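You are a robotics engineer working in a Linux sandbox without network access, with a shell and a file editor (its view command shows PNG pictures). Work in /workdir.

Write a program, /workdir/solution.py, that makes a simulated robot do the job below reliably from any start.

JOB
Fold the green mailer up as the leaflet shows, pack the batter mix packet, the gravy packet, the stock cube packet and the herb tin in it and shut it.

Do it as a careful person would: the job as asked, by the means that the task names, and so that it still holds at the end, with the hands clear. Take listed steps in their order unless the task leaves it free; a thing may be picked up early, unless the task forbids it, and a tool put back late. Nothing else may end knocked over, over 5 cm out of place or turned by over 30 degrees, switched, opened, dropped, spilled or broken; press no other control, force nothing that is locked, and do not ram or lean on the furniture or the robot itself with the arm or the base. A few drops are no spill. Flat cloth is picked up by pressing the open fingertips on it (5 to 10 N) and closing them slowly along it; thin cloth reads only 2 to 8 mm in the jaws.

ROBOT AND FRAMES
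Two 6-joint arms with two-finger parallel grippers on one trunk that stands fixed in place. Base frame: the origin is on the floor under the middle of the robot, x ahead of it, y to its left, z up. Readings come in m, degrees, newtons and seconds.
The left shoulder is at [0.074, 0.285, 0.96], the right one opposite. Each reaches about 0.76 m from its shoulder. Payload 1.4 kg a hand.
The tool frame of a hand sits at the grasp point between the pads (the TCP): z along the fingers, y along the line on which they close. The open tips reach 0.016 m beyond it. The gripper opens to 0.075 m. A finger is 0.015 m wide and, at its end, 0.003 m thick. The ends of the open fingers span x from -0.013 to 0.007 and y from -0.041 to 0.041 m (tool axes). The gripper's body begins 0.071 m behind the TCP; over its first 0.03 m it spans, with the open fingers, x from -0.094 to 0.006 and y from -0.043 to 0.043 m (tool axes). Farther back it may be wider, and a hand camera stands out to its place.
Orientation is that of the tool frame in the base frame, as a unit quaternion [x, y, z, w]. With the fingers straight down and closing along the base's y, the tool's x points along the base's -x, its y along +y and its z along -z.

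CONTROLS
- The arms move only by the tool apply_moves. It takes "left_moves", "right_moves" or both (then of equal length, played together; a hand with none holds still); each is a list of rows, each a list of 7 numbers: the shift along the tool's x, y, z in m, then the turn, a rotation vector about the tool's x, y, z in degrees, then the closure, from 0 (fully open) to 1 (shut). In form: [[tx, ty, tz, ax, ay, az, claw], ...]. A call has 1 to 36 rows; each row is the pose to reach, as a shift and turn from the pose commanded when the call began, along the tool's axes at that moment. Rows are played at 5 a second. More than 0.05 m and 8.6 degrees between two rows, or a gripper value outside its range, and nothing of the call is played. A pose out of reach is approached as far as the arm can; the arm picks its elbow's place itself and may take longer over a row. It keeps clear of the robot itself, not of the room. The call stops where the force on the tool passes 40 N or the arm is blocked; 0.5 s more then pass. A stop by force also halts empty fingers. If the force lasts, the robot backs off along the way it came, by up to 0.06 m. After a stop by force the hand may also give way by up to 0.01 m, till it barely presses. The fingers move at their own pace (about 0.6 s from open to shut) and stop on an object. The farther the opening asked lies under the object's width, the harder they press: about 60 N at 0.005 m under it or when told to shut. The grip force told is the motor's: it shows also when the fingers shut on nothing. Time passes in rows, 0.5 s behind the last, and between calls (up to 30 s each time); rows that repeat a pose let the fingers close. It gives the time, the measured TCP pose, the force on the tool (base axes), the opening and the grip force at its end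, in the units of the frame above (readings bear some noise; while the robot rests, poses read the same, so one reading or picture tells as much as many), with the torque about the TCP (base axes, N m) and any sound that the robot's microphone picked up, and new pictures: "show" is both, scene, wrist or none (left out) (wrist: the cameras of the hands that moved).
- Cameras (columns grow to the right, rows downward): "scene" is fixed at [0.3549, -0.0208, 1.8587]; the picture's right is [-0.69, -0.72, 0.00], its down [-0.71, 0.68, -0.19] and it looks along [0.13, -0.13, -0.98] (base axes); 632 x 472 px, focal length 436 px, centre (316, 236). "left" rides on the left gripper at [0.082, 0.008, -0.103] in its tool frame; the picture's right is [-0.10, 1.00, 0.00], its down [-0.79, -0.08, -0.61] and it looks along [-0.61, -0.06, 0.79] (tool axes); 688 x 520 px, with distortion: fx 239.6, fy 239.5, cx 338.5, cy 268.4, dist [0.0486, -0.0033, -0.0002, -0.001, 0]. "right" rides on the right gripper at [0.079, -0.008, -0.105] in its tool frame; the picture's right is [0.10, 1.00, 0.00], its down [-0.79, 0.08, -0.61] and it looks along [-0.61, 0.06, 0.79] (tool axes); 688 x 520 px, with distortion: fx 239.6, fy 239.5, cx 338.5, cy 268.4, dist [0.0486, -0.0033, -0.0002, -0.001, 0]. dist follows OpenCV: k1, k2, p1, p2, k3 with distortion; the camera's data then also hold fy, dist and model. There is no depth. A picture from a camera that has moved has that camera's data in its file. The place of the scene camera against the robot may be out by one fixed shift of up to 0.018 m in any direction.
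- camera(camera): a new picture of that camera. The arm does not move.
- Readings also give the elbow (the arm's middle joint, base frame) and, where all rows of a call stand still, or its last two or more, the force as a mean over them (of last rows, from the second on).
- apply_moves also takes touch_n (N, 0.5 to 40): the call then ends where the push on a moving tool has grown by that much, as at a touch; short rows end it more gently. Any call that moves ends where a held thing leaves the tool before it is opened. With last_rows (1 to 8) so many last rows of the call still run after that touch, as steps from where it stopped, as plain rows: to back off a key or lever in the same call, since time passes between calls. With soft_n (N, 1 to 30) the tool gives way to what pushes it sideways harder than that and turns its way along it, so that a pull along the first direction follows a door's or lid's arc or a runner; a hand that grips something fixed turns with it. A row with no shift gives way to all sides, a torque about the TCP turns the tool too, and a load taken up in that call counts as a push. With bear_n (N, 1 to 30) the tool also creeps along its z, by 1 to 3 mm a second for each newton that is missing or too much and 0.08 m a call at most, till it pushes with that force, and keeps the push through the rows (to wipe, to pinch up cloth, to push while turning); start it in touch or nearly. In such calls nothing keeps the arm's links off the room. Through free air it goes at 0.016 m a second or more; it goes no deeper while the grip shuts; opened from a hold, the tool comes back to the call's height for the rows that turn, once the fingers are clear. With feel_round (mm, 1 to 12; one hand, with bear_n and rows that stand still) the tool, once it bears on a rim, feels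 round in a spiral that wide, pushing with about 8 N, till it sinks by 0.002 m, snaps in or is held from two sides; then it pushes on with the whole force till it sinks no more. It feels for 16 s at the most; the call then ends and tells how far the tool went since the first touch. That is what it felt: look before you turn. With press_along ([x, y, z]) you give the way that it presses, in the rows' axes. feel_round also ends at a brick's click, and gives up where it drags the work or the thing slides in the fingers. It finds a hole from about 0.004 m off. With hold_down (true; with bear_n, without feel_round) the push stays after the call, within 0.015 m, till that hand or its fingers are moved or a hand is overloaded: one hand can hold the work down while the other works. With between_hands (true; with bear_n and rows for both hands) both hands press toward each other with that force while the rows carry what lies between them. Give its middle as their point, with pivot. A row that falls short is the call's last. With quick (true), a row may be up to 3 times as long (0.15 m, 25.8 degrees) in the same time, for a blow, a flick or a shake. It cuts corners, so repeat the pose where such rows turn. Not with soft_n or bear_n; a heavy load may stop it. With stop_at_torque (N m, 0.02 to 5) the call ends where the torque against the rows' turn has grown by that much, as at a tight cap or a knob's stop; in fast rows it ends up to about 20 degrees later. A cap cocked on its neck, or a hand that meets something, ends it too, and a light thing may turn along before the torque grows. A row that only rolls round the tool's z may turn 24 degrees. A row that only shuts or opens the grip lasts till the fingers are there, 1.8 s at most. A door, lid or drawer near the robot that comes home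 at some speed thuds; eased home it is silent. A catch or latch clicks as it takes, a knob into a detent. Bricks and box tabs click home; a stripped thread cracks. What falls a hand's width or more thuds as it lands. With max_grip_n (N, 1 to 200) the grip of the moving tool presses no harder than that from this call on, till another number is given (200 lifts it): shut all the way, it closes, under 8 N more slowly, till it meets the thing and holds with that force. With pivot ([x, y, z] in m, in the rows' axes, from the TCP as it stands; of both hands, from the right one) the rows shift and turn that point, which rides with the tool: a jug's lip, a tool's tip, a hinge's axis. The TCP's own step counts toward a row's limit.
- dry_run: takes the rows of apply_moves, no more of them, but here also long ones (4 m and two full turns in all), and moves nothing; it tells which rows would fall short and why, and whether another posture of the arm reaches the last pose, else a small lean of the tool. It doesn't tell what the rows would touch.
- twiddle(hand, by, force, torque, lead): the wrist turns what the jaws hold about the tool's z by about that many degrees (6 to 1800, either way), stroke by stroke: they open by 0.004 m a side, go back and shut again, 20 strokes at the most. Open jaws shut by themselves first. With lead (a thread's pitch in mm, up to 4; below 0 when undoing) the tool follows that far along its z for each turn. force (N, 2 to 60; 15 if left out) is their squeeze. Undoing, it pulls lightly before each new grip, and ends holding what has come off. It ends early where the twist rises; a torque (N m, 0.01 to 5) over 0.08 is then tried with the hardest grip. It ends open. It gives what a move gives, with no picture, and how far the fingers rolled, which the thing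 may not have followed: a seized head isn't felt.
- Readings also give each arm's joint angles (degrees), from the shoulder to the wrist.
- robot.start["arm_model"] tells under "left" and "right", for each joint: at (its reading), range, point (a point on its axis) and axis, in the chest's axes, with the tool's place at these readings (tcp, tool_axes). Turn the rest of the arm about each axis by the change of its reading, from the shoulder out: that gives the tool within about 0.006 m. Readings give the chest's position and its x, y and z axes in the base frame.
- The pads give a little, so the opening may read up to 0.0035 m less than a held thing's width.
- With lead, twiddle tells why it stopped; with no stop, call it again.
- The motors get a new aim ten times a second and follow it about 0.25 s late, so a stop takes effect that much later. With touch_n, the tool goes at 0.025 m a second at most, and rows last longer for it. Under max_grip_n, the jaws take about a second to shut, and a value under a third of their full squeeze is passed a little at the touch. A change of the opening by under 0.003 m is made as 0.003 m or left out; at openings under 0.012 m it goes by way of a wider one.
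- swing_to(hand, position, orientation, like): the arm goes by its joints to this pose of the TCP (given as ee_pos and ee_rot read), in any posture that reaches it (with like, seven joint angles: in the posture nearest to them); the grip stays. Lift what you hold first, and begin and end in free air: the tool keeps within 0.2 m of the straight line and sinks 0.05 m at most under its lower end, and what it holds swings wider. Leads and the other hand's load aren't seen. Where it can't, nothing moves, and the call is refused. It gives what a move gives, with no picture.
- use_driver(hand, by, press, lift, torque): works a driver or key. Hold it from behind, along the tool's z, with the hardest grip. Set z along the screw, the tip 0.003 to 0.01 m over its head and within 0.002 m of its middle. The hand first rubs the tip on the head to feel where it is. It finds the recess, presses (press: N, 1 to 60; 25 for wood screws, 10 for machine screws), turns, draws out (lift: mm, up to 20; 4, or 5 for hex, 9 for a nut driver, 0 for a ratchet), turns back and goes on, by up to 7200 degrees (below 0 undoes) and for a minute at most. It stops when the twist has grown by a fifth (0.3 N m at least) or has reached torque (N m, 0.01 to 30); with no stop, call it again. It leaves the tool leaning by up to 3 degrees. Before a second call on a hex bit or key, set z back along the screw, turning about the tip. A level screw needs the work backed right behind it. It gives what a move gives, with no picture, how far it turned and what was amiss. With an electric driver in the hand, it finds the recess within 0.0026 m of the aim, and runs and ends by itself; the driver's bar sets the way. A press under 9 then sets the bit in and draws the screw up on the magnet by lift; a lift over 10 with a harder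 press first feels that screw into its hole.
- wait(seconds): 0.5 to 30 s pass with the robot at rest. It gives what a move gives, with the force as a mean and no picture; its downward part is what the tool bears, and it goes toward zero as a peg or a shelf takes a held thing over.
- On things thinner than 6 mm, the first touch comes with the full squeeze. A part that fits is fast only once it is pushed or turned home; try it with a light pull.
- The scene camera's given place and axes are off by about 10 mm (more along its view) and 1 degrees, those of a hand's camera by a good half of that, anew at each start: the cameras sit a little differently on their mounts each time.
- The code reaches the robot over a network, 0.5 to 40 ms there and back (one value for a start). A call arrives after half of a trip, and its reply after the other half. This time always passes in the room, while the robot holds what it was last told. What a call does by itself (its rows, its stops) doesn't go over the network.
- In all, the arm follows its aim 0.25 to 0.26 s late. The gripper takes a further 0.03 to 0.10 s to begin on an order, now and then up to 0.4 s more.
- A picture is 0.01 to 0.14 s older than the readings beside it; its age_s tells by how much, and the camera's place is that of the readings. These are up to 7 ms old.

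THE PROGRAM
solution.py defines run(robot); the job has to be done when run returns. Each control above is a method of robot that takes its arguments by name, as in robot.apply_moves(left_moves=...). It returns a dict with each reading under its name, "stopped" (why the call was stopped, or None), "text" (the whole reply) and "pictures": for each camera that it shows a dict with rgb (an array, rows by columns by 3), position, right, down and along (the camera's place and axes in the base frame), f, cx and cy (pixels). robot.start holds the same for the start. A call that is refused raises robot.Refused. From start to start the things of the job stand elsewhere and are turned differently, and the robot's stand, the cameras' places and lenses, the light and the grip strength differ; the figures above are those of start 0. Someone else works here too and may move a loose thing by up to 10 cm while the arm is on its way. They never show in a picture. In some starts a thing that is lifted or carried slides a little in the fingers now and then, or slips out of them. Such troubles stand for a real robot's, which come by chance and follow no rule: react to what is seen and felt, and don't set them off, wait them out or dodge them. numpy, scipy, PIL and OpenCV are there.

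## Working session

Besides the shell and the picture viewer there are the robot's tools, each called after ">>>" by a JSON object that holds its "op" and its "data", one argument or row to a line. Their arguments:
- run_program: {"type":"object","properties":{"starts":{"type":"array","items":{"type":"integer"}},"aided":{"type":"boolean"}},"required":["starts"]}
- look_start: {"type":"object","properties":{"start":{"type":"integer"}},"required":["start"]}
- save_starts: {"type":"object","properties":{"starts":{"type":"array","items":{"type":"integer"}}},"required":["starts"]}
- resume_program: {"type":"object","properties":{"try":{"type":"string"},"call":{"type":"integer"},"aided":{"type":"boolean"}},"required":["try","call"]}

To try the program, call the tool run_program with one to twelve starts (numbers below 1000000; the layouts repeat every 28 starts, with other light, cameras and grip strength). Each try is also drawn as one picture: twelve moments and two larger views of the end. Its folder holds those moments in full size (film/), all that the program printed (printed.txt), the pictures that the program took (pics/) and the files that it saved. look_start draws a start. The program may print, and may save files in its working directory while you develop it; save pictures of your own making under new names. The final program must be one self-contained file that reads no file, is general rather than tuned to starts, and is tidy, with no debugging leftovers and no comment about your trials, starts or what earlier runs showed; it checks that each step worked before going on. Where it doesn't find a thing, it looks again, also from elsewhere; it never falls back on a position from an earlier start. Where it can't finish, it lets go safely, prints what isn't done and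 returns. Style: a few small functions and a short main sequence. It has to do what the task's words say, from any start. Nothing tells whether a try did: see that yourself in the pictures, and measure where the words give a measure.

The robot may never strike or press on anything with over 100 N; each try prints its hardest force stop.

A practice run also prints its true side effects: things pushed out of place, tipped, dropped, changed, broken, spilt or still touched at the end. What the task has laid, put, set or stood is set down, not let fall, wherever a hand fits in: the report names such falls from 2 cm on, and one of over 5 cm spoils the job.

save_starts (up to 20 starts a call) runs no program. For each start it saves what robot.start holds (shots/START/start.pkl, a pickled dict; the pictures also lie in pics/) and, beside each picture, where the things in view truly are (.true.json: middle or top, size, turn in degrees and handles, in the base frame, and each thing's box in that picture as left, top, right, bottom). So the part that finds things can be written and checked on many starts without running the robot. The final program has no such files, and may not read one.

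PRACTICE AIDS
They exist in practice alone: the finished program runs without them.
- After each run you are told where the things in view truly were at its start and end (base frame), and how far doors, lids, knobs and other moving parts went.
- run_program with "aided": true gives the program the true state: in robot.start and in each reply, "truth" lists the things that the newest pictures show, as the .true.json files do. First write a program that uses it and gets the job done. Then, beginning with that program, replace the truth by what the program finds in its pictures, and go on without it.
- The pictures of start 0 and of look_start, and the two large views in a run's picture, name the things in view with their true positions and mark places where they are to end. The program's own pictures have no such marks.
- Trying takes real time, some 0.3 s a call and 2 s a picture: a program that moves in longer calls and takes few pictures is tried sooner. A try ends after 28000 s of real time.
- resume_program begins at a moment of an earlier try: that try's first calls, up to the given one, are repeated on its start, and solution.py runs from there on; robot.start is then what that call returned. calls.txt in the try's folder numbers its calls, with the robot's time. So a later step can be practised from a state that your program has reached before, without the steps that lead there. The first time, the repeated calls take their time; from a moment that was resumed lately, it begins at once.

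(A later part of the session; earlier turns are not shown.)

```bash
cd /workdir; cat src/d_rig.py
```

```text
# ---------------------------------------------------------------- moving the arms

Aim = namedtuple('Aim', 'place rot gap force', defaults=[None] * 4)
NO_FORCE = vec(0, 0, 0)
WATCHING = {'left': Aim(vec(-170, -10, 170), lean(150, 10, 35), 0),
            'right': Aim(vec(200, -40, 150), lean(160, 170, 30), 0)}


def between(a, b, share):
    return Aim(a.place + share * (b.place - a.place), blend(a.rot, b.rot, share),
               a.gap + share * (b.gap - a.gap), a.force + share * (b.force - a.force))


def shifted(aim, shift):
    return aim._replace(place=aim.place + shift)


def rows_needed(a, b, step, turn_step, force_step):
    return int(1 + 0.999 * max(np.linalg.norm(b.place - a.place) / step,
                               np.linalg.norm(turn_between(a.rot, b.rot)) / turn_step,
                               np.linalg.norm(b.force - a.force) / force_step))


def in_rows(starts, paths, *limits):
    """Cut the arms' paths into equally many rows. What an aim leaves out stays as it was."""
    rows = [starts]
    for k in range(max(map(len, paths.values()))):
        last = rows[-1]
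        aims = {arm: Aim(*(old if new is None else np.array(new, float)
                           for old, new in zip(last[arm], path[min(k, len(path) - 1)])))
                for arm, path in paths.items()}
        count = max(rows_needed(last[arm], aims[arm], *limits) for arm in aims)
        rows += [{arm: between(last[arm], aims[arm], (n + 1) / count) for arm in aims} for n in range(count)]
    return rows[1:]


class Arm:
    """Leads a point of the tool through aims in the mailer's frame. An aim's force is what the point should exert."""

    def __init__(self, rig, hand):
        self.rig, self.hand, self.side, self.post = rig, hand, SIDE[hand], WATCHING[hand]
        self.point, self.gap, self.adrift = FINGERTIP, min(self.opening(), FULL_GAP), False
        self.start_afresh()

    def start_afresh(self):
        self.joints = self.reading()
        self.told = Aim(*read_pose(self.rig.reply, self.hand), self.gap, NO_FORCE)
        self.force, self.trend, self.trim, self.anchor = NO_FORCE, np.zeros(6), np.zeros(6), None

    @property
    def other(self):
        return self.rig.arms[OTHER[self.hand]]

    def mirrored(self, x, y, z):
        """A place on this arm's side of the mailer."""
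        return vec(self.side * x, y, z)

    def reading(self):
        return read_joints(self.rig.reply, self.hand)

    def opening(self):
        return self.rig.reply[self.hand + '_finger_gap'] * 1000

    def is_pressing(self):
        return self.force.any()

    def errors(self, joints):
        return self.rig.tracker.joint_errors(self.hand, joints)

    def aim_at(self, joints):
        pose, axes = posture(self.hand, joints + self.errors(joints)), self.rig.axes()
        return Aim(self.rig.from_base(pose.tcp + pose.rot @ self.point), axes.T @ pose.rot, self.gap, self.force @ axes)

    def aim(self):
        return self.aim_at(self.joints)

    def felt_place(self):
        return self.aim_at(self.reading()).place

    def from_shoulder(self, place):
        """How far off a place is, and in which direction."""
        away = place - self.rig.from_base(vec(60, -300 * self.side, 0))
        return np.hypot(*away[:2]), atan(away[1], away[0])

    def plain_joints(self, aim):
        return joints_for(self.hand, self.rig.to_base(aim.place - aim.rot @ self.point), self.rig.axes() @ aim.rot)

    def joints_at(self, aim):
        return nearest_joints(self.hand, self.rig.to_base(aim.place), self.rig.axes() @ aim.rot, self.point, self.errors)

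    def lead_with(self, across=0.0):
        """Lead the middle between the fingertips from now on, or a point that far toward one of them."""
        self.point = FINGERTIP + vec(0, across, 0)

    def levers(self):
        pose = posture(self.hand, self.joints)
        return np.cross(pose.axes, pose.tcp + pose.rot @ self.point - pose.points)

    def order(self, aim):
        """The pose to ask for, so that the soft, sticky joints bring the point to the aim."""
        joints = self.joints_at(aim)
        self.trend = np.clip(self.trend + np.clip((joints - self.joints) / 0.3, -1, 1), -1, 1)
        self.joints, self.gap, self.force = joints, aim.gap, self.rig.axes() @ aim.force
        return self.exerting(self.force)

    def exerting(self, force):
        friction = vec(0.35, 0.5 + 0.09 * abs(weight_torques(self.hand, self.joints)[1]), 0.6, 0.7, 0.65, 0.6)
        asked = self.joints + friction * self.trend + self.levers() @ force / JOINT_STIFFNESS + self.trim
        return Aim(*posture(self.hand, np.clip(asked, JOINT_LOW, JOINT_HIGH))[:2], self.gap, NO_FORCE)

    def hold_fast(self):
        """Keep the mailer here, against the other hand's pushes, till this hand is moved."""
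        self.anchor = read_pose(self.rig.reply, self.hand)[0]

    def resist_drift(self):
        drift = (read_pose(self.rig.reply, self.hand)[0] - self.anchor) * LEVEL
        self.force = np.clip(self.force - 0.2 * (drift - np.clip(drift, -1, 1)), vec(-8, -8, -30), 8)

    def catch_up(self, most):
        """Ask for more where a joint trails, up to what makes a force of `most`."""
        limit = most * np.linalg.norm(self.levers(), axis=1) / JOINT_STIFFNESS + 0.7
        self.trim = np.clip(self.trim + 0.7 * (self.joints - self.reading()), -limit, limit)

    def row(self, order):
        shift = (order.place - self.told.place) @ self.told.rot / 1000
        return np.r_[shift, turn_between(self.told.rot, order.rot), np.clip(1 - order.gap / FULL_GAP, 0, 1)].tolist()

    def move(self, *aims, **options):
        self.rig.move({self: aims}, **options)

    def grip(self, gap, force=None, rows=6):
        """Move the fingers alone."""
        self.gap = gap
        self.rig.play([{self: self.told._replace(gap=gap)}] * rows, force)

    def stay(self):
        """Tell the arm to stay where it is, so that it is known again what it was last told."""
        read = [self.rig.reply[self.hand + name] for name in ('_ee_pos', '_ee_rot', '_joint angles')]
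        try:
            self.rig.robot.swing_to(hand=self.hand, position=read[0], orientation=read[1], like=read[2])
            self.adrift = False
        except self.rig.robot.Refused:
            self.adrift = True

    def crowding(self, aims, with_others=True):
        """A measure of how near the arm comes to its limits, the table and the trunk, the mailer and the other arm."""
        shape, total = self.rig.tracker.shape(), 0
        others, other_radii = arm_balls(self.other.hand, self.other.joints, self.other.gap)
        for aim in aims:
            joints = self.plain_joints(aim)
            middles, radii = arm_balls(self.hand, joints, aim.gap)
            distances = [middles[:, 2] - TABLE - 25, box_distance(middles, *TRUNK)]
            if with_others:
                distances += [shape.distance(middles), np.min(cdist(middles, others) - other_radii, axis=1)]
            room = np.min(distances - radii, axis=1)
            total += np.sum(np.maximum(25 - room, 0) ** 2) + np.clip(5 - joint_room(joints), 0, 20) ** 2
        return total

    def route(self, places, goal):
        """Aims through the places, the tool turning on the way as its joints would."""
        way = np.cumsum([0, *np.linalg.norm(np.diff(places, axis=0), axis=1) + 1])
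        change = self.joints_at(goal) - self.joints
        shares = np.union1d(np.linspace(0, 1, int(2 + max(way[-1] / 35, abs(change).max() / 12))), way / way[-1])
        return [Aim(vec(*(np.interp(share * way[-1], way, column) for column in np.transpose(places))),
                    self.aim_at(self.joints + share * change).rot, goal.gap if share > 0.3 else self.gap, NO_FORCE)
                for share in shares[1:]]

    def travel(self, goal):
        """Go through free air by the roomiest of a few ways."""
        start, end = self.aim().place, goal.place
        aside = self.mirrored(max(230, *self.side * vec(start[0], end[0])), -30, max(140, (start[2] + end[2]) / 2))
        ways = [[], [aside], [start + 60 * UP, aside], [aside, end + 60 * UP]]
        for height in max(start[2], end[2]) + vec(0, 40, 90):
            ways.append([vec(*start[:2], height), vec(*end[:2], height)])
        routes = [self.route([start, *way, end], goal) for way in ways]
        touched = self.rig.touched
        self.move(*min(routes, key=lambda aims: self.crowding(aims) + 10 * len(aims)), step=40, turn_step=7.5, hold=2)
        self.rig.touched = touched

    def approach(self, goal):
        """Go near the work, and take a closer look from there."""
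        self.travel(goal)
        self.rig.glance(self.hand)

    def withdraw(self, gap=None, shift=75 * UP):
        """Ease off, let go, and draw back."""
        self.move(Aim(force=NO_FORCE), force_step=6, hold=2)
        if gap:
            self.grip(gap, rows=3)
        self.move(shifted(self.aim(), shift), hold=0)

    def stand_back(self, rise=0):
        self.lead_with()
        self.travel(shifted(self.post, rise * UP))
        if self.adrift:
            self.stay()
            self.start_afresh()


class Rig:
    """The robot, and what it knows of the mailer."""

    def __init__(self, robot):
        self.robot, self.reply = robot, robot.start
        self.tracker, self.touched, self.unsure = Tracker(), False, []
        self.spot, self.listening_to, self.clicks, self.taken = None, None, Counter(), set()
        self.arms = {hand: Arm(self, hand) for hand in SIDE}
        self.left, self.right = self.arms.values()

    def axes(self):
        return rz(self.tracker.frame()[1])

    def to_base(self, place):
        return self.tracker.frame()[0] + place @ self.axes().T

    def from_base(self, place):
        return (place - self.tracker.frame()[0]) @ self.axes()

    def local(self, aim):
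        """An aim in the base frame, with its height taken from the table, as one in the mailer's frame."""
        return aim._replace(place=self.from_base(aim.place + TABLE * UP), rot=self.axes().T @ aim.rot)

    def angle(self, crease):
        return self.tracker[crease][0]

    def shape(self, changes=()):
        """The mailer in its own frame, with some of its creases at other angles."""
        return Shape({**self.tracker.angles(), **dict(changes)})

    def view(self, camera):
        return View(camera, self.robot.camera(camera=camera)['pictures'][camera], self.reply)

    def lens(self, view):
        eye, axes = self.tracker.lens(view)[0]
        return Lens(self.from_base(eye), self.axes().T @ axes)

    def expect(self, crease, angle):
        """Take a crease to be at this angle, till the next full look has tried the others too."""
        self.tracker.assume(crease, angle, 8)
        self.unsure.append(crease)

    def glance(self, hand):
        if not self.tracker.update([self.view(hand)], [], self.touched):
            self.touched = True
            self.look()
        self.touched = False

    def look(self):
        """Fit the model to new pictures from the scene camera and from each hand that isn't pressing."""
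        views = [self.view('scene')] + [self.view(hand) for hand, arm in self.arms.items() if not arm.is_pressing()]
        if not self.tracker.update(views, self.unsure, self.touched):
            raise Stopped("the pictures don't show the mailer as expected")
        self.touched, self.unsure = False, []
        return views

    def wait(self, seconds):
        self.note(self.robot.wait(seconds=seconds))

    def note(self, reply):
        self.reply = reply
        self.clicks[self.listening_to] += reply.get('heard', '').count('click')

    def send(self, orders, grip):
        """Send rows of orders. Gives those that were left undone, and why."""
        paths = {arm: [row[arm] for row in orders] for arm in orders[0]}
        orders = in_rows({arm: arm.told for arm in paths}, paths, 48, 8.4, 1)
        while orders:
            moves = {arm.hand + '_moves': [arm.row(row[arm]) for row in orders[:36]] for arm in paths}
            self.note(self.robot.apply_moves(**moves, **{'max_grip_n': grip} if grip else {}))
            trouble = self.reply['stopped'] or ''.join(re.findall('out of reach.*', self.reply['text']))
            if trouble:
                rows = [*map(int, re.findall(r'row (\d+)', trouble)), len(orders)]
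                return orders[min(rows) - 1:], trouble
            for arm in paths:
                arm.told = orders[:36][-1][arm]
            orders = orders[36:]
        return [], None

    def play(self, orders, grip=None):
        """Play rows of orders, going on after a passing hitch: card that gives in the jaws reads as a lost grip."""
        for _ in range(4):
            wanted = {arm: arm.told for arm in self.arms.values()}
            orders, trouble = self.send(orders, grip)
            if not trouble:
                return
            if self.reply['stopped']:
                orders = [{**wanted, **row} for row in orders]
            else:
                for arm in orders[0]:
                    arm.stay()
            for arm, order in orders[0].items():
                arm.told = Aim(*read_pose(self.reply, arm.hand), order.gap, NO_FORCE)
            if 'left the tool' not in trouble and 'out of reach' not in trouble:
                break
        for arm in orders[0]:
            arm.start_afresh()
        raise Stopped(trouble)

    def move(self, paths, step=25, turn_step=5, force_step=2, hold=1, track=0, most=4, keep=False, grip=None):
        """Lead the arms along their paths. With `track`, make up for their lag after every so many rows."""
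        rows = in_rows({arm: arm.aim() for arm in paths}, paths, step, turn_step, force_step)
        rows += rows[-1:] * hold
        self.touched = True
        for arm in paths:
            arm.trim, arm.anchor = arm.trim * bool(track or keep), None
        holders = [arm for arm in self.arms.values() if arm.anchor is not None and not grip]
        for first in range(0, len(rows), track or len(rows)):
            self.play([{**{arm: arm.order(aim) for arm, aim in row.items()},
                        **{arm: arm.exerting(arm.force - arm.other.force * LEVEL) for arm in holders}}
                       for row in rows[first:][:track or None]], grip)
            for arm in paths if track else ():
                arm.catch_up(most)
            for arm in holders:
                arm.resist_drift()
```

```bash
cd /workdir; sed -n 1,330p src/e_fold.py
```

```text
# ---------------------------------------------------------------- finding and placing the mailer

SQUARE_ON = -90.0
BEST_SPOT = vec(385, 180, TABLE)
SURVEY = (
    {'left': ((340, 370, 130), (-90, -90, 15)), 'right': ((350, -60, 130), (90, 90, 15))},
    {'left': ((330, 300, 150), (0, 0, 20)), 'right': ((330, -10, 140), (20, 60, 30))},
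    {'left': ((390, 280, 120), (80, -90, 40)), 'right': ((390, 20, 120), (-40, 80, 42))},
)


def until(rig, done, action, *arguments):
    """Do something, with more effort each time, till new pictures show that it is done.

    A hand that the action leaves pressing goes on holding the mailer.
    """
    for effort in range(5):
        if done():
            return
        try:
            action(rig, *arguments, effort)
        except Stopped as stop:
            print(f'Stopped in {action.__name__}: {stop}')
            let_go(rig)
        look_it_over(rig)
    if not done():
        raise Unfinished(action.__name__.replace('_', ' ') + " didn't work")


def look_it_over(rig):
    """Look at the mailer and, if it doesn't show as expected, again from higher up and with its walls in doubt."""
    for rise in (0, 50, 100):
        try:
            for arm in rig.arms.values():
                if not arm.is_pressing():
                    arm.stand_back(rise)
            return rig.look()
        except Stopped:
            let_go(rig)
            rig.unsure += ['back', 'front']
    raise Unfinished("the mailer isn't to be seen")


def let_go(rig):
    for arm in rig.arms.values():
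        if arm.is_pressing() or arm.crowding([arm.aim()]) > 200:
            arm.withdraw(min(arm.opening() + 27, FULL_GAP) * (arm.opening() > 1), 20 * UP - 70 * arm.aim().rot[:, 2])


def survey(rig):
    """Find the mailer, and look at it from several sides to learn the arms' errors."""
    rig.tracker.assume('place', [*BEST_SPOT[:2], SQUARE_ON], vec(20, 20, 5))
    rig.tracker.locate([View('scene', rig.reply['pictures']['scene'], rig.reply)], 260, 180)
    views = []
    for poses in SURVEY:
        for hand, (place, leaning) in poses.items():
            rig.arms[hand].travel(rig.local(Aim(vec(*place), lean(*leaning), 0)))
        views += rig.look()
    rig.spot = free_spot(rig.tracker, views)


def free_spot(tracker, views):
    """A place for the flat mailer in good reach of both arms and clear of what isn't bare table."""
    grid = np.array([(x, y, TABLE) for x in range(310, 740, 8) for y in range(-110, 420, 8)])
    votes = np.zeros(len(grid))
    for view in views:
        lens = tracker.lens(view)[0]
        seen = view.shows(lens, tracker.balls(view), grid) & (tracker.shape().distance(grid) > 10)
        columns, rows = np.int32(view.pixels(lens, grid[seen])).T
        warmth = np.log(view.rgb[rows, columns] + 10.0) @ vec(1, 0, -1)
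        if seen.any():
            votes[seen] += np.where(warmth < np.percentile(warmth, 65) - 0.22, 1, -1)
    taken = grid[votes > 0]
    spots = [BEST_SPOT + vec(x, y, 0) for x in range(-18, 1, 6) for y in range(0, 81, 8)]
    return min(spots, key=lambda spot: np.sum(Shape({}, spot, SQUARE_ON).distance(taken) < 28)
               + np.linalg.norm(spot - BEST_SPOT) / 6)


def lies_at(rig, spot):
    origin, yaw = rig.tracker.frame()
    return np.linalg.norm(origin - spot) < 16 and cos(yaw - SQUARE_ON) > cos(5)


def toward(rig, spot, share):
    """The shift and turn that take the mailer a share of the way to a spot."""
    yaw = rig.tracker.frame()[1]
    return share * rig.from_base(spot), rz(share * atan(sin(SQUARE_ON - yaw), cos(SQUARE_ON - yaw)))


def reaching(arm, place):
    """Shut fingers at a place: upright near the shoulder, and leaning out farther from it."""
    distance, bearing = arm.from_shoulder(place)
    return Aim(place, lean(bearing, bearing, np.interp(distance, [420, 620], [0, 42])), 0)


def touch_down(rig, aims):
    """Lower the fingertips onto the table. Gives the heights at which the arms feel it."""
    rig.move({arm: [shifted(aim, 14 * UP)] for arm, aim in aims.items()})
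    rig.move({arm: [aim, Aim(force=-1.5 * UP)] for arm, aim in aims.items()}, step=5, track=2, most=1)
    return {arm: arm.felt_place()[2] for arm in aims}


def slide_blank(rig, effort):
    """Catch the flat blank between two fingertips in opposite notches, and slide it to its spot."""
    def at(arm, diagonal, clear, height, share=0):
        shift, rot = toward(rig, rig.spot, share)
        return reaching(arm, shift + arm.side * rot @ vec(166 + clear, diagonal * (64 + clear), 0) + height * UP)

    arms, whole_way = rig.arms.values(), np.linspace(0, 1, 7)
    diagonal = min((-1, 1), key=lambda d: sum(arm.crowding([at(arm, d, 15, 40, share) for share in whole_way], False)
                                              for arm in arms))
    for arm in arms:
        arm.travel(at(arm, diagonal, 20, 80))
    rig.look()
    table = touch_down(rig, {arm: at(arm, diagonal, 20, 0) for arm in arms})
    squeeze = (2 + 0.5 * effort) * vec(1, diagonal, 0)
    rig.move({arm: [at(arm, diagonal, 0, table[arm])._replace(force=-0.7 * UP), Aim(force=-0.9 * UP - arm.side * squeeze)]
              for arm in arms}, step=5, force_step=1, hold=0)
    rig.move({arm: [at(arm, diagonal, 0, table[arm], share) for share in whole_way] for arm in arms},
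             step=8, track=3, most=2 + effort, hold=3)
    rig.move({arm: [at(arm, diagonal, 12, 4, 1)._replace(force=NO_FORCE)] for arm in arms}, step=8)
    rig.move({arm: [at(arm, diagonal, 15, 60, 1)] for arm in arms}, hold=0)
    rig.tracker.assume('place', [*rig.spot[:2], SQUARE_ON], vec(10, 10, 3))


def carry_mailer(rig, spot, effort):
    def carrying(held):
        return [Aim(shift + rot @ held.place + 2 * UP, rot @ held.rot, 0, NO_FORCE)
                for shift, rot in (toward(rig, spot, share) for share in (0, 0.5, 1))]

    arm = min(rig.arms.values(), key=lambda arm: arm.crowding(carrying(on_front(arm, 40, 90)), False) // 300)
    arm.other.stand_back()
    grip_front(arm, 40, 3)
    arm.move(*carrying(arm.aim()), step=10, turn_step=3, track=2, most=7 + effort, hold=3)
    rig.tracker.assume('place', [*spot[:2], SQUARE_ON], vec(10, 10, 3))
    arm.withdraw(gap=30)


def bring_to(rig, spot):
    until(rig, lambda: lies_at(rig, spot), carry_mailer, spot)


# ---------------------------------------------------------------- holding the mailer

def press_on(arm, aim, force):
    """Set the fingertips down on the card and keep pressing."""
    arm.lead_with()
    arm.approach(shifted(aim, 40 * (UP - aim.rot[:, 2])))
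    arm.move(Aim(aim.place + 10 * UP), step=15, track=3)
    arm.move(aim, Aim(force=-3 * UP), step=4, track=2, most=1.5)
    arm.move(Aim(force=-force * UP), force_step=4, hold=2, keep=True)


def on_front(arm, x, angle):
    inward = 90 + 90 * arm.side
    return Aim(Shape({'front': angle}).point('front', arm.side * x, -106.5), rx(90 - angle) @ lean(inward, inward, 31))


def grip_front(arm, x, force):
    """Take the front wall by its top, hold it upright and press it down."""
    arm.lead_with()
    arm.approach(shifted(on_front(arm, x, arm.rig.angle('front')), 75 * UP)._replace(gap=38))
    arm.move(on_front(arm, x, arm.rig.angle('front')), step=15, track=3)
    arm.grip(0, 50)
    arm.move(on_front(arm, x, 89)._replace(force=-force * UP), force_step=3)


def hold_floor(rig, place, rot, gap=0):
    if not rig.right.is_pressing():
        press_on(rig.right, Aim(vec(*place, CARD), rot, gap), 19)


def tip_up(arm, pivot, angle):
    """Lift the gripped front wall, so that the mailer tips about a line across it. Gives the aim that sets it down."""
    held, line = arm.aim(), vec(0, pivot, 0)
    arm.move(Aim(force=NO_FORCE), Aim(line + rx(-angle) @ (held.place - line), rx(-angle) @ held.rot),
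             step=12, force_step=5, track=4, hold=2)
    return held


# ---------------------------------------------------------------- the front and back walls

def expect_wall(rig, wall):
    """Folding a wall far over bends its ears back."""
    rig.expect(wall, 89)
    for hand in SIDE:
        rig.expect(f'{hand} {wall} ear', -28)


def hold_floor_for_front(rig):
    hold_floor(rig, (22, 33), lean(105, 178, 42))


def lift_front_edge(rig, effort):
    """Press on the flat wall's edge and draw it up by friction, while the other hand holds against that."""
    def lifting(angle):
        push = np.interp(angle, [25, 45, 66], [18.5 + effort, 11, 8])
        return Aim(edge + 61.5 * vec(0, 1 - cos(angle), sin(angle)),
                   force=vec(0, push, np.interp(angle, [0, 12, 66], [0, 2, -4])))

    def with_counter(aims):
        return {arm: aims, rig.right: [Aim(force=holding - aim.force[1] * vec(0, 0.68, 0.05)) for aim in aims]}

    hold_floor_for_front(rig)
    arm, holding = rig.left, rig.right.aim().force
    arm.lead_with(-FULL_GAP / 2)
    arm.approach(Aim(vec(-30, -140, 70), lean(0, 90, 8), FULL_GAP))
    edge = vec(-30, -128, touch_down(rig, {arm: Aim(vec(-30, -140, 0))})[arm])
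    rig.expect('front', 25)
    rig.move(with_counter([Aim(edge, force=vec(0, 3, -1.5)), lifting(0)]), step=4, hold=0)
    rig.move(with_counter([*map(lifting, np.linspace(6, 55, 8))]), step=4, force_step=3, hold=5)
    rig.move(with_counter([Aim(lifting(55).place - vec(0, 15, 20), force=NO_FORCE),
                           Aim(edge + vec(0, -18, 35), force=NO_FORCE)]), step=10, force_step=5, hold=0)
    arm.move(Aim(edge + vec(0, -10, 80)), hold=0)


def raise_front(rig, effort):
    """Get a finger under the lifted edge and push the wall far past upright, as it springs back."""
    def at(angle, clear=0.0):
        rot = lean(0, 45, np.interp(angle, [45, 135], [6, 25]))
        if angle > 85:
            return Aim(vec(-30, -66.5 - 54 * cos(angle - 2), 1.5 + 54 * sin(angle - 2)), rot, FULL_GAP, NO_FORCE)
        edge = vec(-30, -67.5 - clear - 65 * cos(angle), 1.5 + 65 * sin(angle))
        return Aim(edge + 12 * rot[:, 2], rot, FULL_GAP, NO_FORCE)

    def pushing(angle):
        way = angle + np.interp(angle, [15, 70], [45, 0])
        return at(angle)._replace(force=np.interp(angle, [30, 60, 100, 150], [8, 4, 3, 6]) * vec(0, sin(way), cos(way)))

    until(rig, lambda: rig.angle('front') > 16, lift_front_edge)
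    arm = rig.left
    hold_floor_for_front(rig)
    arm.lead_with(-FULL_GAP / 2)
    arm.approach(shifted(at(rig.angle('front'), 10), 55 * UP))
    start = min(rig.angle('front'), 85)
    arm.move(at(start, 10), step=12, track=3)
    arm.move(at(start)._replace(force=vec(0, 6, 0)), step=5)
    expect_wall(rig, 'front')
    arm.move(*map(pushing, np.linspace(start + 5, 151 + 2 * effort, 16)), step=10, track=2, most=5, hold=3)
    rig.wait(3)
    arm.move(*map(at, (130, 100, 85, 70)), Aim(at(70, 5).place + 50 * UP), step=15, force_step=4, hold=0)
    rig.right.withdraw()


def pinch_up_wing(rig, effort):
    """Stand one finger behind the flat left wing's crease, and prise its edge up with the other."""
    def tipped(angle):
        return turn([0, angle, 0]) @ lean(90, 90, 20)

    arm, press, squeeze = rig.left, 16 + 2.5 * effort, 11 + 1.7 * effort
    arm.lead_with(FULL_GAP / 2)
    arm.approach(Aim(vec(-161, 208, 60), tipped(-2), FULL_GAP))
    touch_down(rig, {arm: Aim(vec(-161, 208, 0))})
    arm.lead_with(-20)
    arm.move(Aim(force=-press * UP), force_step=4)
    arm.grip(0, squeeze)
    arm.lead_with(-arm.opening() / 2)
    arm.move(Aim(force=vec(0.35 * squeeze, 0, -press)), Aim(rot=tipped(48)), turn_step=2.5)
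    rig.expect('left wing', 20)
    arm.grip(FULL_GAP, rows=3)
    start = arm.aim().place
    arm.move(Aim(force=NO_FORCE), Aim(start + vec(-10, 0, 30), tipped(22)), Aim(start + 70 * UP, tipped(0)),
             force_step=5, hold=0)


def hold_floor_for_back(rig):
    hold_floor(rig, (40, -13), lean(130, 130, 32), 46)


def lift_lid(rig, effort):
    """Slip a finger under the lifted wing and swing the lid up once, so that it stays off the table."""
    def at(angle):
        bearing = np.interp(angle, [10, 50], [40, 15])
        return Aim(vec(-105, 66.5 + 145 * cos(angle), 3 + 145 * sin(angle)), lean(90 + bearing, bearing, 64))

    until(rig, lambda: rig.angle('left wing') > 14, pinch_up_wing)
    arm, rot = rig.left, at(0).rot
    hold_floor_for_back(rig)
    arm.lead_with(-np.sign(rot[2, 1]) * FULL_GAP / 2)
    arm.approach(Aim(vec(-165, 170, 70), rot, FULL_GAP))
    arm.move(Aim(vec(-165, 170, 22)))
    arm.move(Aim(vec(-160, 175, 4)), step=5, track=2, most=2)
    arm.move(Aim(vec(-108, 212, 4)), step=8, track=3, most=2)
    rig.expect('back', 25)
    arm.move(*map(at, range(6, 67 + 6 * effort, 6)), step=16, track=3)
    rig.wait(3)
    arm.move(at(50), at(35), at(20), Aim(at(20).place + vec(-80, -20, 0)), hold=0)


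def raise_back(rig, effort):
    """Reach under the lid and push it over toward the front wall, then press the back wall itself down."""
    def at(angle, x=-78, lever=120, press=0):
        bearing = np.interp(angle, [20, 60, 120], [25, 10, 0])
        return Aim(vec(x, 66.5 + lever * cos(angle), 3 + lever * sin(angle)),
                   lean(90 + bearing, bearing, np.interp(angle, [90, 130, 145], [58, 48, 28])), 0,
                   press * vec(0, 0.1, -1))

    def swing(start, end, **options):
        arm.move(*(at(angle, lever=np.interp(angle, [20, 65, 134], [120, 145, 105]))
                   for angle in np.linspace(start, end, 9)[1:]), **options)

    bring_to(rig, rig.spot)
    until(rig, lambda: rig.angle('back') > 16, lift_lid)
    arm, start = rig.left, max(rig.angle('back') - 18, 6)
    hold_floor_for_back(rig)
    arm.approach(shifted(at(start, -180), 35 * UP))
    arm.move(at(start, -175), at(start), step=18, track=3)
    rig.expect('back', 60)
    swing(start, 103, step=18, track=3, hold=12)
    swing(103, 45)
    rig.right.withdraw()
    hold_floor(rig, (160, -25), lean(100, 180, 34))
    swing(45, 134, step=18, track=3)
    expect_wall(rig, 'back')
    arm.move(at(137, -55, 82, 3), at(140, -35, 56, 6), at(151 + 2 * effort, -35, 54, 11),
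             step=8, turn_step=6, track=2, most=5, hold=3)
    rig.wait(3)
    arm.move(at(130, -45, 60), at(100, -60, 80), at(75, -78, 100), Aim(at(72, -190).place + 20 * UP, lean(115, 25, 50)),
             force_step=4, hold=0)
    rig.right.withdraw()


# ---------------------------------------------------------------- ears and wings

FLAPS = {   # where a finger pushes each flap, and how the tool leans at first and at last
    'left front ear': ((-149, -90.5), lean(170, 0, 10), lean(170, 0, 10)),
    'right front ear': ((149, -90.5), lean(180, 180, 30), lean(180, 180, 30)),
    'left back ear': ((-149, 88), lean(110, 15, 42), lean(160, 90, 40)),
```

```bash
cd /workdir; sed -n 331,610p src/e_fold.py
```

```text
    'right back ear': ((149, 88), lean(90, 180, 42), lean(48, 115, 39)),
    'left wing': ((-136, 195), lean(110, 15, 38), lean(140, 80, 42)),
    'right wing': ((136, 195), lean(90, 180, 42), lean(55, 115, 42)),
}


def fold_flap(arm, name, effort):
    """Push a flap round its crease, far enough to spring back to a right angle."""
    rig, (spot, first_lean, last_lean) = arm.rig, FLAPS[name]

    def at(angle, clear=5):
        giving = {'lid': np.interp(angle, [0, 25, 90, 155], [0, 6, 0, -18])} if 'wing' in name else {}
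        shape = rig.shape({name: angle, **giving})
        place, crease = shape.point(name, *spot, -clear), shape.hinges[CREASES.index(name)][1]
        return Aim(place + crease * max(24 - place[2], 0) / crease[2],
                   blend(first_lean, last_lean, np.clip((angle - 25) / 115, 0, 1)), 0)

    start, top = rig.angle(name), (158 if 'wing' in name else 152) + 3 * effort
    behind = shifted(at(start), -34 * rig.shape({name: max(start - 8, 0)}).inward(name) * LEVEL)
    arm.approach(shifted(behind, -70 * first_lean[:, 2]))
    arm.move(behind, step=20, track=2, hold=0)
    rig.expect(name, 90)
    arm.move(*map(at, np.linspace(start - 4, top, 12)), step=13, turn_step=8, track=2, hold=2)
    rig.wait(3)
    arm.move(*map(at, range(133, 84, -16)), step=20, turn_step=8, hold=0)
    arm.move(shifted(arm.aim(), 25 * UP - 55 * arm.aim().rot[:, 2]), hold=0)


def fold_flaps(rig, arm, names, effort):
    grip_front(arm.other, 80 if arm.side > 0 else 74, 9)
    arm.other.hold_fast()
    for name in names:
        if rig.angle(name) < 78:
            fold_flap(arm, name, effort)
    arm.other.withdraw(gap=30)


def fold_on_both_sides(rig, *flaps):
    for arm in (rig.right, rig.left):
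        names = [f'{arm.hand} {flap}' for flap in flaps]
        bring_to(rig, rig.spot)
        until(rig, lambda: min(map(rig.angle, names)) >= 78, fold_flaps, arm, names)


# ---------------------------------------------------------------- the side walls

WALL_LEAN = 24


def wing_is_clear(arm):
    return arm.rig.shape().point(arm.hand + ' wing', arm.side * 140, 167)[1] > 66


def flatten_wing(rig, arm, effort):
    """Bend a wing back out of the side wall's way."""
    rot = {'left': lean(160, 75, 40), 'right': lean(48, 115, 40)}[arm.hand]
    hold_for_side(arm)
    arm.approach(Aim(arm.mirrored(150, 0, 165), rot, 0))
    rig.expect(arm.hand + ' wing', 0)
    arm.move(Aim(arm.mirrored(138, 30, 148)), Aim(arm.mirrored(138, 100 + 7 * effort, 148)), step=12, track=3)
    rig.wait(2)
    arm.move(Aim(arm.mirrored(140, 40, 150)), Aim(arm.mirrored(170, 0, 165)), hold=0)


def set_back(rig, arm, effort):
    """Push the lid by its wing till the back wall is just short of upright: its ears lie down, its wing keeps clear."""
    def at(angle, clear):
        place = rig.shape({'back': angle}).point(arm.hand + ' wing', arm.side * 130, 178, 3.5 - way * (13 + clear))
        return Aim(place, lean(90, 90 + 80 * arm.side, 42), 0)

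    start, way = rig.angle('back'), 1 if wing_is_clear(arm) else -1
    hold_for_side(arm)
    arm.approach(shifted(at(start, 13), arm.mirrored(60, -10, 30)))
    arm.move(at(start, 13), step=15, hold=0)
    rig.expect('back', 86)
    arm.move(at(86 + way * (1 + 2 * effort), 0), step=8, track=2, hold=3)
    arm.move(at(86, 10), shifted(at(86, 10), arm.mirrored(70, 0, 20)), hold=0)


def hold_for_side(arm):
    if not arm.other.is_pressing():
        grip_front(arm.other, 45, 14)
    arm.other.hold_fast()


SIDE_ROLLING = (   # the angles of the outer wall, top and inner wall; the jaws' tilt and gap; the force
    (30, 10, 8, 42, 0, 2), (45, 12, 9, 33, 0, 2), (60, 14, 9, 27, 15, 2.5), (75, 15, 10, 24, 30, 2.5),
    (90, 18, 10, 25, 42, 4), (90, 35, 10, 24, 54, 5), (90, 52, 10, 24, 59, 4), (90, 70, 10, 20, 64, 4),
    (90, 86, 10, 18, 66, 4), (90, 100, 10, 15, 66, 4), (90, 100, 25, 12, 63, 3), (90, 96, 42, 8, 58, 3),
    (90, 92, 60, 4, 46, 3))
SIDE_ROLLING_AGAIN = ((70, 65, 55, 33, 68, 2), (90, 85, 55, 16, 62, 3), (90, 100, 58, 8, 55, 3), (90, 92, 62, 4, 46, 3))


def pushing_side(arm, outer, top, inner, tilt, gap=0, force=0):
    """The jaws across a side wall, one finger pushing on its inner wall, the hand leaning clear of the lid."""
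    shape, panel = Shape(side_folded(arm.hand, outer, top, inner)), arm.hand + ' inner'
    rot = rx(np.interp(outer, [30, 75], [0, WALL_LEAN])) @ lean(90, 90 + 90 * arm.side, tilt)
    place = shape.point(panel, arm.side * 222, np.interp(outer, [30, 75], [-35, -12]), -2)
    return Aim(place - arm.side * gap / 2 * rot[:, 1], rot, gap, force * shape.inward(panel))


def expect_side(arm, *angles):
    for crease, angle in side_folded(arm.hand, *angles).items():
        arm.rig.tracker.assume(crease, angle, 4)
    arm.rig.unsure.append(arm.hand + ' outer')


def crease_side(rig, arm, effort):
    """Tip the mailer to get a finger under its flat side, and raise that part of the way."""
    under = pushing_side(arm, 4.5, 0, 0, 50)
    hold_for_side(arm)
    arm.approach(shifted(under, arm.mirrored(45, 0, 55)))
    arm.move(shifted(under, arm.mirrored(40, 0, 2)), step=15, track=3)
    held = tip_up(arm.other, 66.5, 19 + 2 * effort)
    arm.move(shifted(under, arm.mirrored(-4 * effort, 0, 0)), step=10, track=3, most=2)
    expect_side(arm, 38, 1, 1)
    rig.move({arm: [pushing_side(arm, 10, 4, 3, 50, 0, 2)], arm.other: [Aim(*held[:2]), held]}, step=8, force_step=4)
    arm.move(*(pushing_side(arm, *row) for row in SIDE_ROLLING[:4]), step=10, turn_step=8, track=3, hold=4)
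    arm.move(pushing_side(arm, 45, 0, 0, 35), Aim(arm.mirrored(250, -30, 85)), Aim(arm.mirrored(250, -30, 130)),
             step=20, turn_step=8, force_step=4, hold=0)


def roll_side(rig, arm):
    """Push the side up by its inner wall and, if nothing is in its way, bend that over the ears between the jaws."""
    outer, top, inner = map(rig.angle, side_folded(arm.hand, 0, 0, 0))
    if top + inner < 40:
        rows, away = [(np.clip(outer - 14, 4.5, 28), 0, 0, 44), *SIDE_ROLLING], arm.mirrored(40, 0, 5)
    else:
        rows, away = [(outer - 5, top, inner, 45, FULL_GAP), *SIDE_ROLLING_AGAIN], arm.mirrored(30, 0, 30)
    path, rising = [pushing_side(arm, *row) for row in rows], sum(row[0] < 80 for row in rows)
    arm.approach(shifted(path[0], away + arm.mirrored(15, 0, 50)))
    arm.move(shifted(path[0], away), grip=15, hold=0)
    arm.move(*path[:rising], step=10, turn_step=8, track=2, hold=0)
    if np.linalg.norm(arm.felt_place() - arm.aim().place) > 16:
        arm.move(*path[rising - 2::-1], shifted(path[0], away), hold=0)
        return False
    expect_side(arm, 50, 55, 50)
    arm.move(*path[rising:], step=10, turn_step=8, track=2, hold=0)
    return True


def astride_wall(arm, height, tilt, gap):
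    return Aim(arm.mirrored(103, -10, height), rx(WALL_LEAN) @ lean(90, 90 + 90 * arm.side, tilt), gap, NO_FORCE)


def squeeze_side(arm):
    """Squeeze the doubled wall, rocking the jaws to ease its tabs over the floor. Tells whether it stays closed."""
    arm.move(astride_wall(arm, 28, -4, 32), step=4)
    for squeeze in (25, 25, 35, 45) if arm.felt_place()[2] < 48 else ():
        arm.grip(0, squeeze, rows=4)
        arm.move(astride_wall(arm, 30, 11, 0), astride_wall(arm, 30, -8, 0), turn_step=2.5, hold=2)
        arm.grip(arm.opening() + 7, rows=3)
        arm.move(astride_wall(arm, 36, -1, arm.gap), step=10, track=2)
        arm.grip(0, 8)
        if arm.opening() < 11.5:
            return arm.opening() > 6.5
    return False


def press_side_home(rig, arm):
    top = Aim(arm.mirrored(102, -5, 70), lean(180, 90 + 90 * arm.side, 20), 38)
    press_on(arm, top, 16)
    arm.withdraw()


def fold_side(rig, arm, effort):
    rig.listening_to = arm.hand
    if rig.angle(arm.hand + ' outer') > 82:
        return press_side_home(rig, arm)
    until(rig, lambda: rig.angle(arm.hand + ' wing') < 7, flatten_wing, arm)
    until(rig, lambda: rig.shape().point(arm.hand + ' inner', arm.side * 243, 0)[2] > 45, crease_side, arm)
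    until(rig, lambda: rig.angle('back') > 83 and wing_is_clear(arm), set_back, arm)
    hold_for_side(arm)
    if roll_side(rig, arm) and squeeze_side(arm):
        expect_side(arm, 90, 81, 98)
        if rig.clicks[arm.hand] < 2:
            arm.move(astride_wall(arm, 16, -5, 0), astride_wall(arm, 30, -1, 0), step=2)
        arm.withdraw(gap=38)
    else:
        arm.withdraw(FULL_GAP, arm.mirrored(50, 0, 75))


def side_is_home(rig, hand):
    return rig.angle(hand + ' outer') > 82 and rig.clicks[hand] >= 2


def fold_side_walls(rig):
    for arm in (rig.right, rig.left):
        bring_to(rig, rig.spot)
        until(rig, lambda: side_is_home(rig, arm.hand), fold_side, arm)
        rig.tracker.lock({**side_folded(arm.hand, 90, 81, 98), arm.hand + ' front ear': 90, arm.hand + ' back ear': 90})
        let_go(rig)
        look_it_over(rig)


# ---------------------------------------------------------------- the tuck flap and the lid

OVER_LID = lean(180, 0, 15)
WATCHING_LID = Aim(vec(230, -62, 150), lean(210, 210, 30), 0)


def hold_right_wall(rig):
    """Press on the right wall's narrow top, and feel whether the fingertips stay on it."""
    arm = rig.right
    for x in (101.5, 97.5, 105.5, 93.5):
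        press_on(arm, Aim(vec(x, 25, 68), lean(90, 175, 38), 0), 8)
        if arm.felt_place()[2] > 58:
            arm.move(Aim(force=-18 * UP), force_step=4, hold=2, keep=True)
            if arm.felt_place()[2] > 50:
                return
        arm.withdraw()
    raise Stopped('the fingertips slip off the right wall')


def crease_tuck(rig, effort):
    """Take the tuck flap by its faces and twist it forward."""
    def at(angle, gap=0, press=4):
        lid = np.interp(angle, [40, 80], [0, -6])
        shape = Shape({'back': 90, 'lid': lid, 'tuck': angle - lid})
        return Aim(shape.point('tuck', 10, 274.7), rx(angle) @ OVER_LID, gap, -press * UP)

    arm = rig.left
    hold_right_wall(rig)
    astride = at(8, 52, 0)
    arm.approach(shifted(astride, vec(-140, 0, 45)))
    arm.move(Aim(astride.place + vec(-70, 0, 15)), astride, step=16, track=3)
    arm.grip(0, 40)
    rig.expect('tuck', 46)
    arm.move(*map(at, np.linspace(18, 80 + 3 * effort, 6)), step=12, turn_step=6, track=3, hold=3)
    rig.wait(2)
    arm.move(at(55, 0, 0), turn_step=8, force_step=4)
    arm.withdraw(30, -65 * arm.aim().rot[:, 2])
    rig.right.withdraw()


def swing_lid_shut(rig, effort):
    """Fold the tuck flap under with one finger, carry the lid down with both in the jaws, and press it home."""
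    def folding(angle, force=0.0, clear=3):
        shape = Shape({'back': 90, 'lid': np.interp(angle, [50, 85, 140], [resting, lid + 3, lid]), 'tuck': angle})
        place = shape.point('tuck', 25, np.interp(angle, [50, 90], [292, 298.7]), -clear) + rx(slant) @ vec(0, 32, 0)
        return Aim(place, rx(slant) @ OVER_LID, 64, force * (shape.inward('tuck') - UP / 3))

    def carrying(angle, tilt, gap, force, inward=0):
        shape = Shape({'back': 90.5, 'lid': angle})
        return Aim(shape.point('lid', 25, 224.7, -2) - rx(tilt) @ vec(0, gap / 2, 0), rx(tilt) @ OVER_LID, gap,
                   force * shape.inward('lid') - inward * rx(angle) @ UP)

    until(rig, lambda: rig.angle('tuck') > 35, crease_tuck)
    arm, start, resting = rig.left, rig.angle('tuck'), rig.angle('back') + rig.angle('lid') - 90
    lid = np.clip(resting - 8, 0, 45)
    slant = max(5, lid - 12)
    hold_right_wall(rig)
    arm.approach(shifted(folding(start, 0, 22), 15 * UP))
    arm.move(folding(start, 0, 22), folding(start), step=10, track=3)
    rig.expect('lid', 35)
    rig.expect('tuck', 85)
    arm.move(*(folding(angle, np.interp(angle, [55, 90], [0, 5])) for angle in np.linspace(start + 20, 140, 6)),
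             step=8, track=2)
    arm.move(carrying(lid + 2, slant, 38, 2, 5), step=4, hold=0, grip=40)
    arm.move(*(carrying(angle, max(slant, angle - 28), 38, 3.5, 3) for angle in np.linspace(lid + 10, 62, 7)),
             step=12, hold=0)
    arm.move(carrying(74, 40, 38, 4, 2), carrying(78, 20, 40, 4), carrying(81, 0, 44, 4), carrying(83, -8, 60, 4),
             step=4, hold=0)
    arm.move(carrying(88, -4, 75, 6), carrying(90, 0, 75, 12), step=5, force_step=3, hold=3)
    if arm.felt_place()[2] < 72:
        rig.tracker.assume('lid', 90, 1)
    arm.withdraw(shift=140 * UP)
    rig.right.withdraw()


def shut_lid(rig):
    rig.right.post = WATCHING_LID
    until(rig, lambda: rig.angle('back') + rig.angle('lid') > 170, swing_lid_shut)
```

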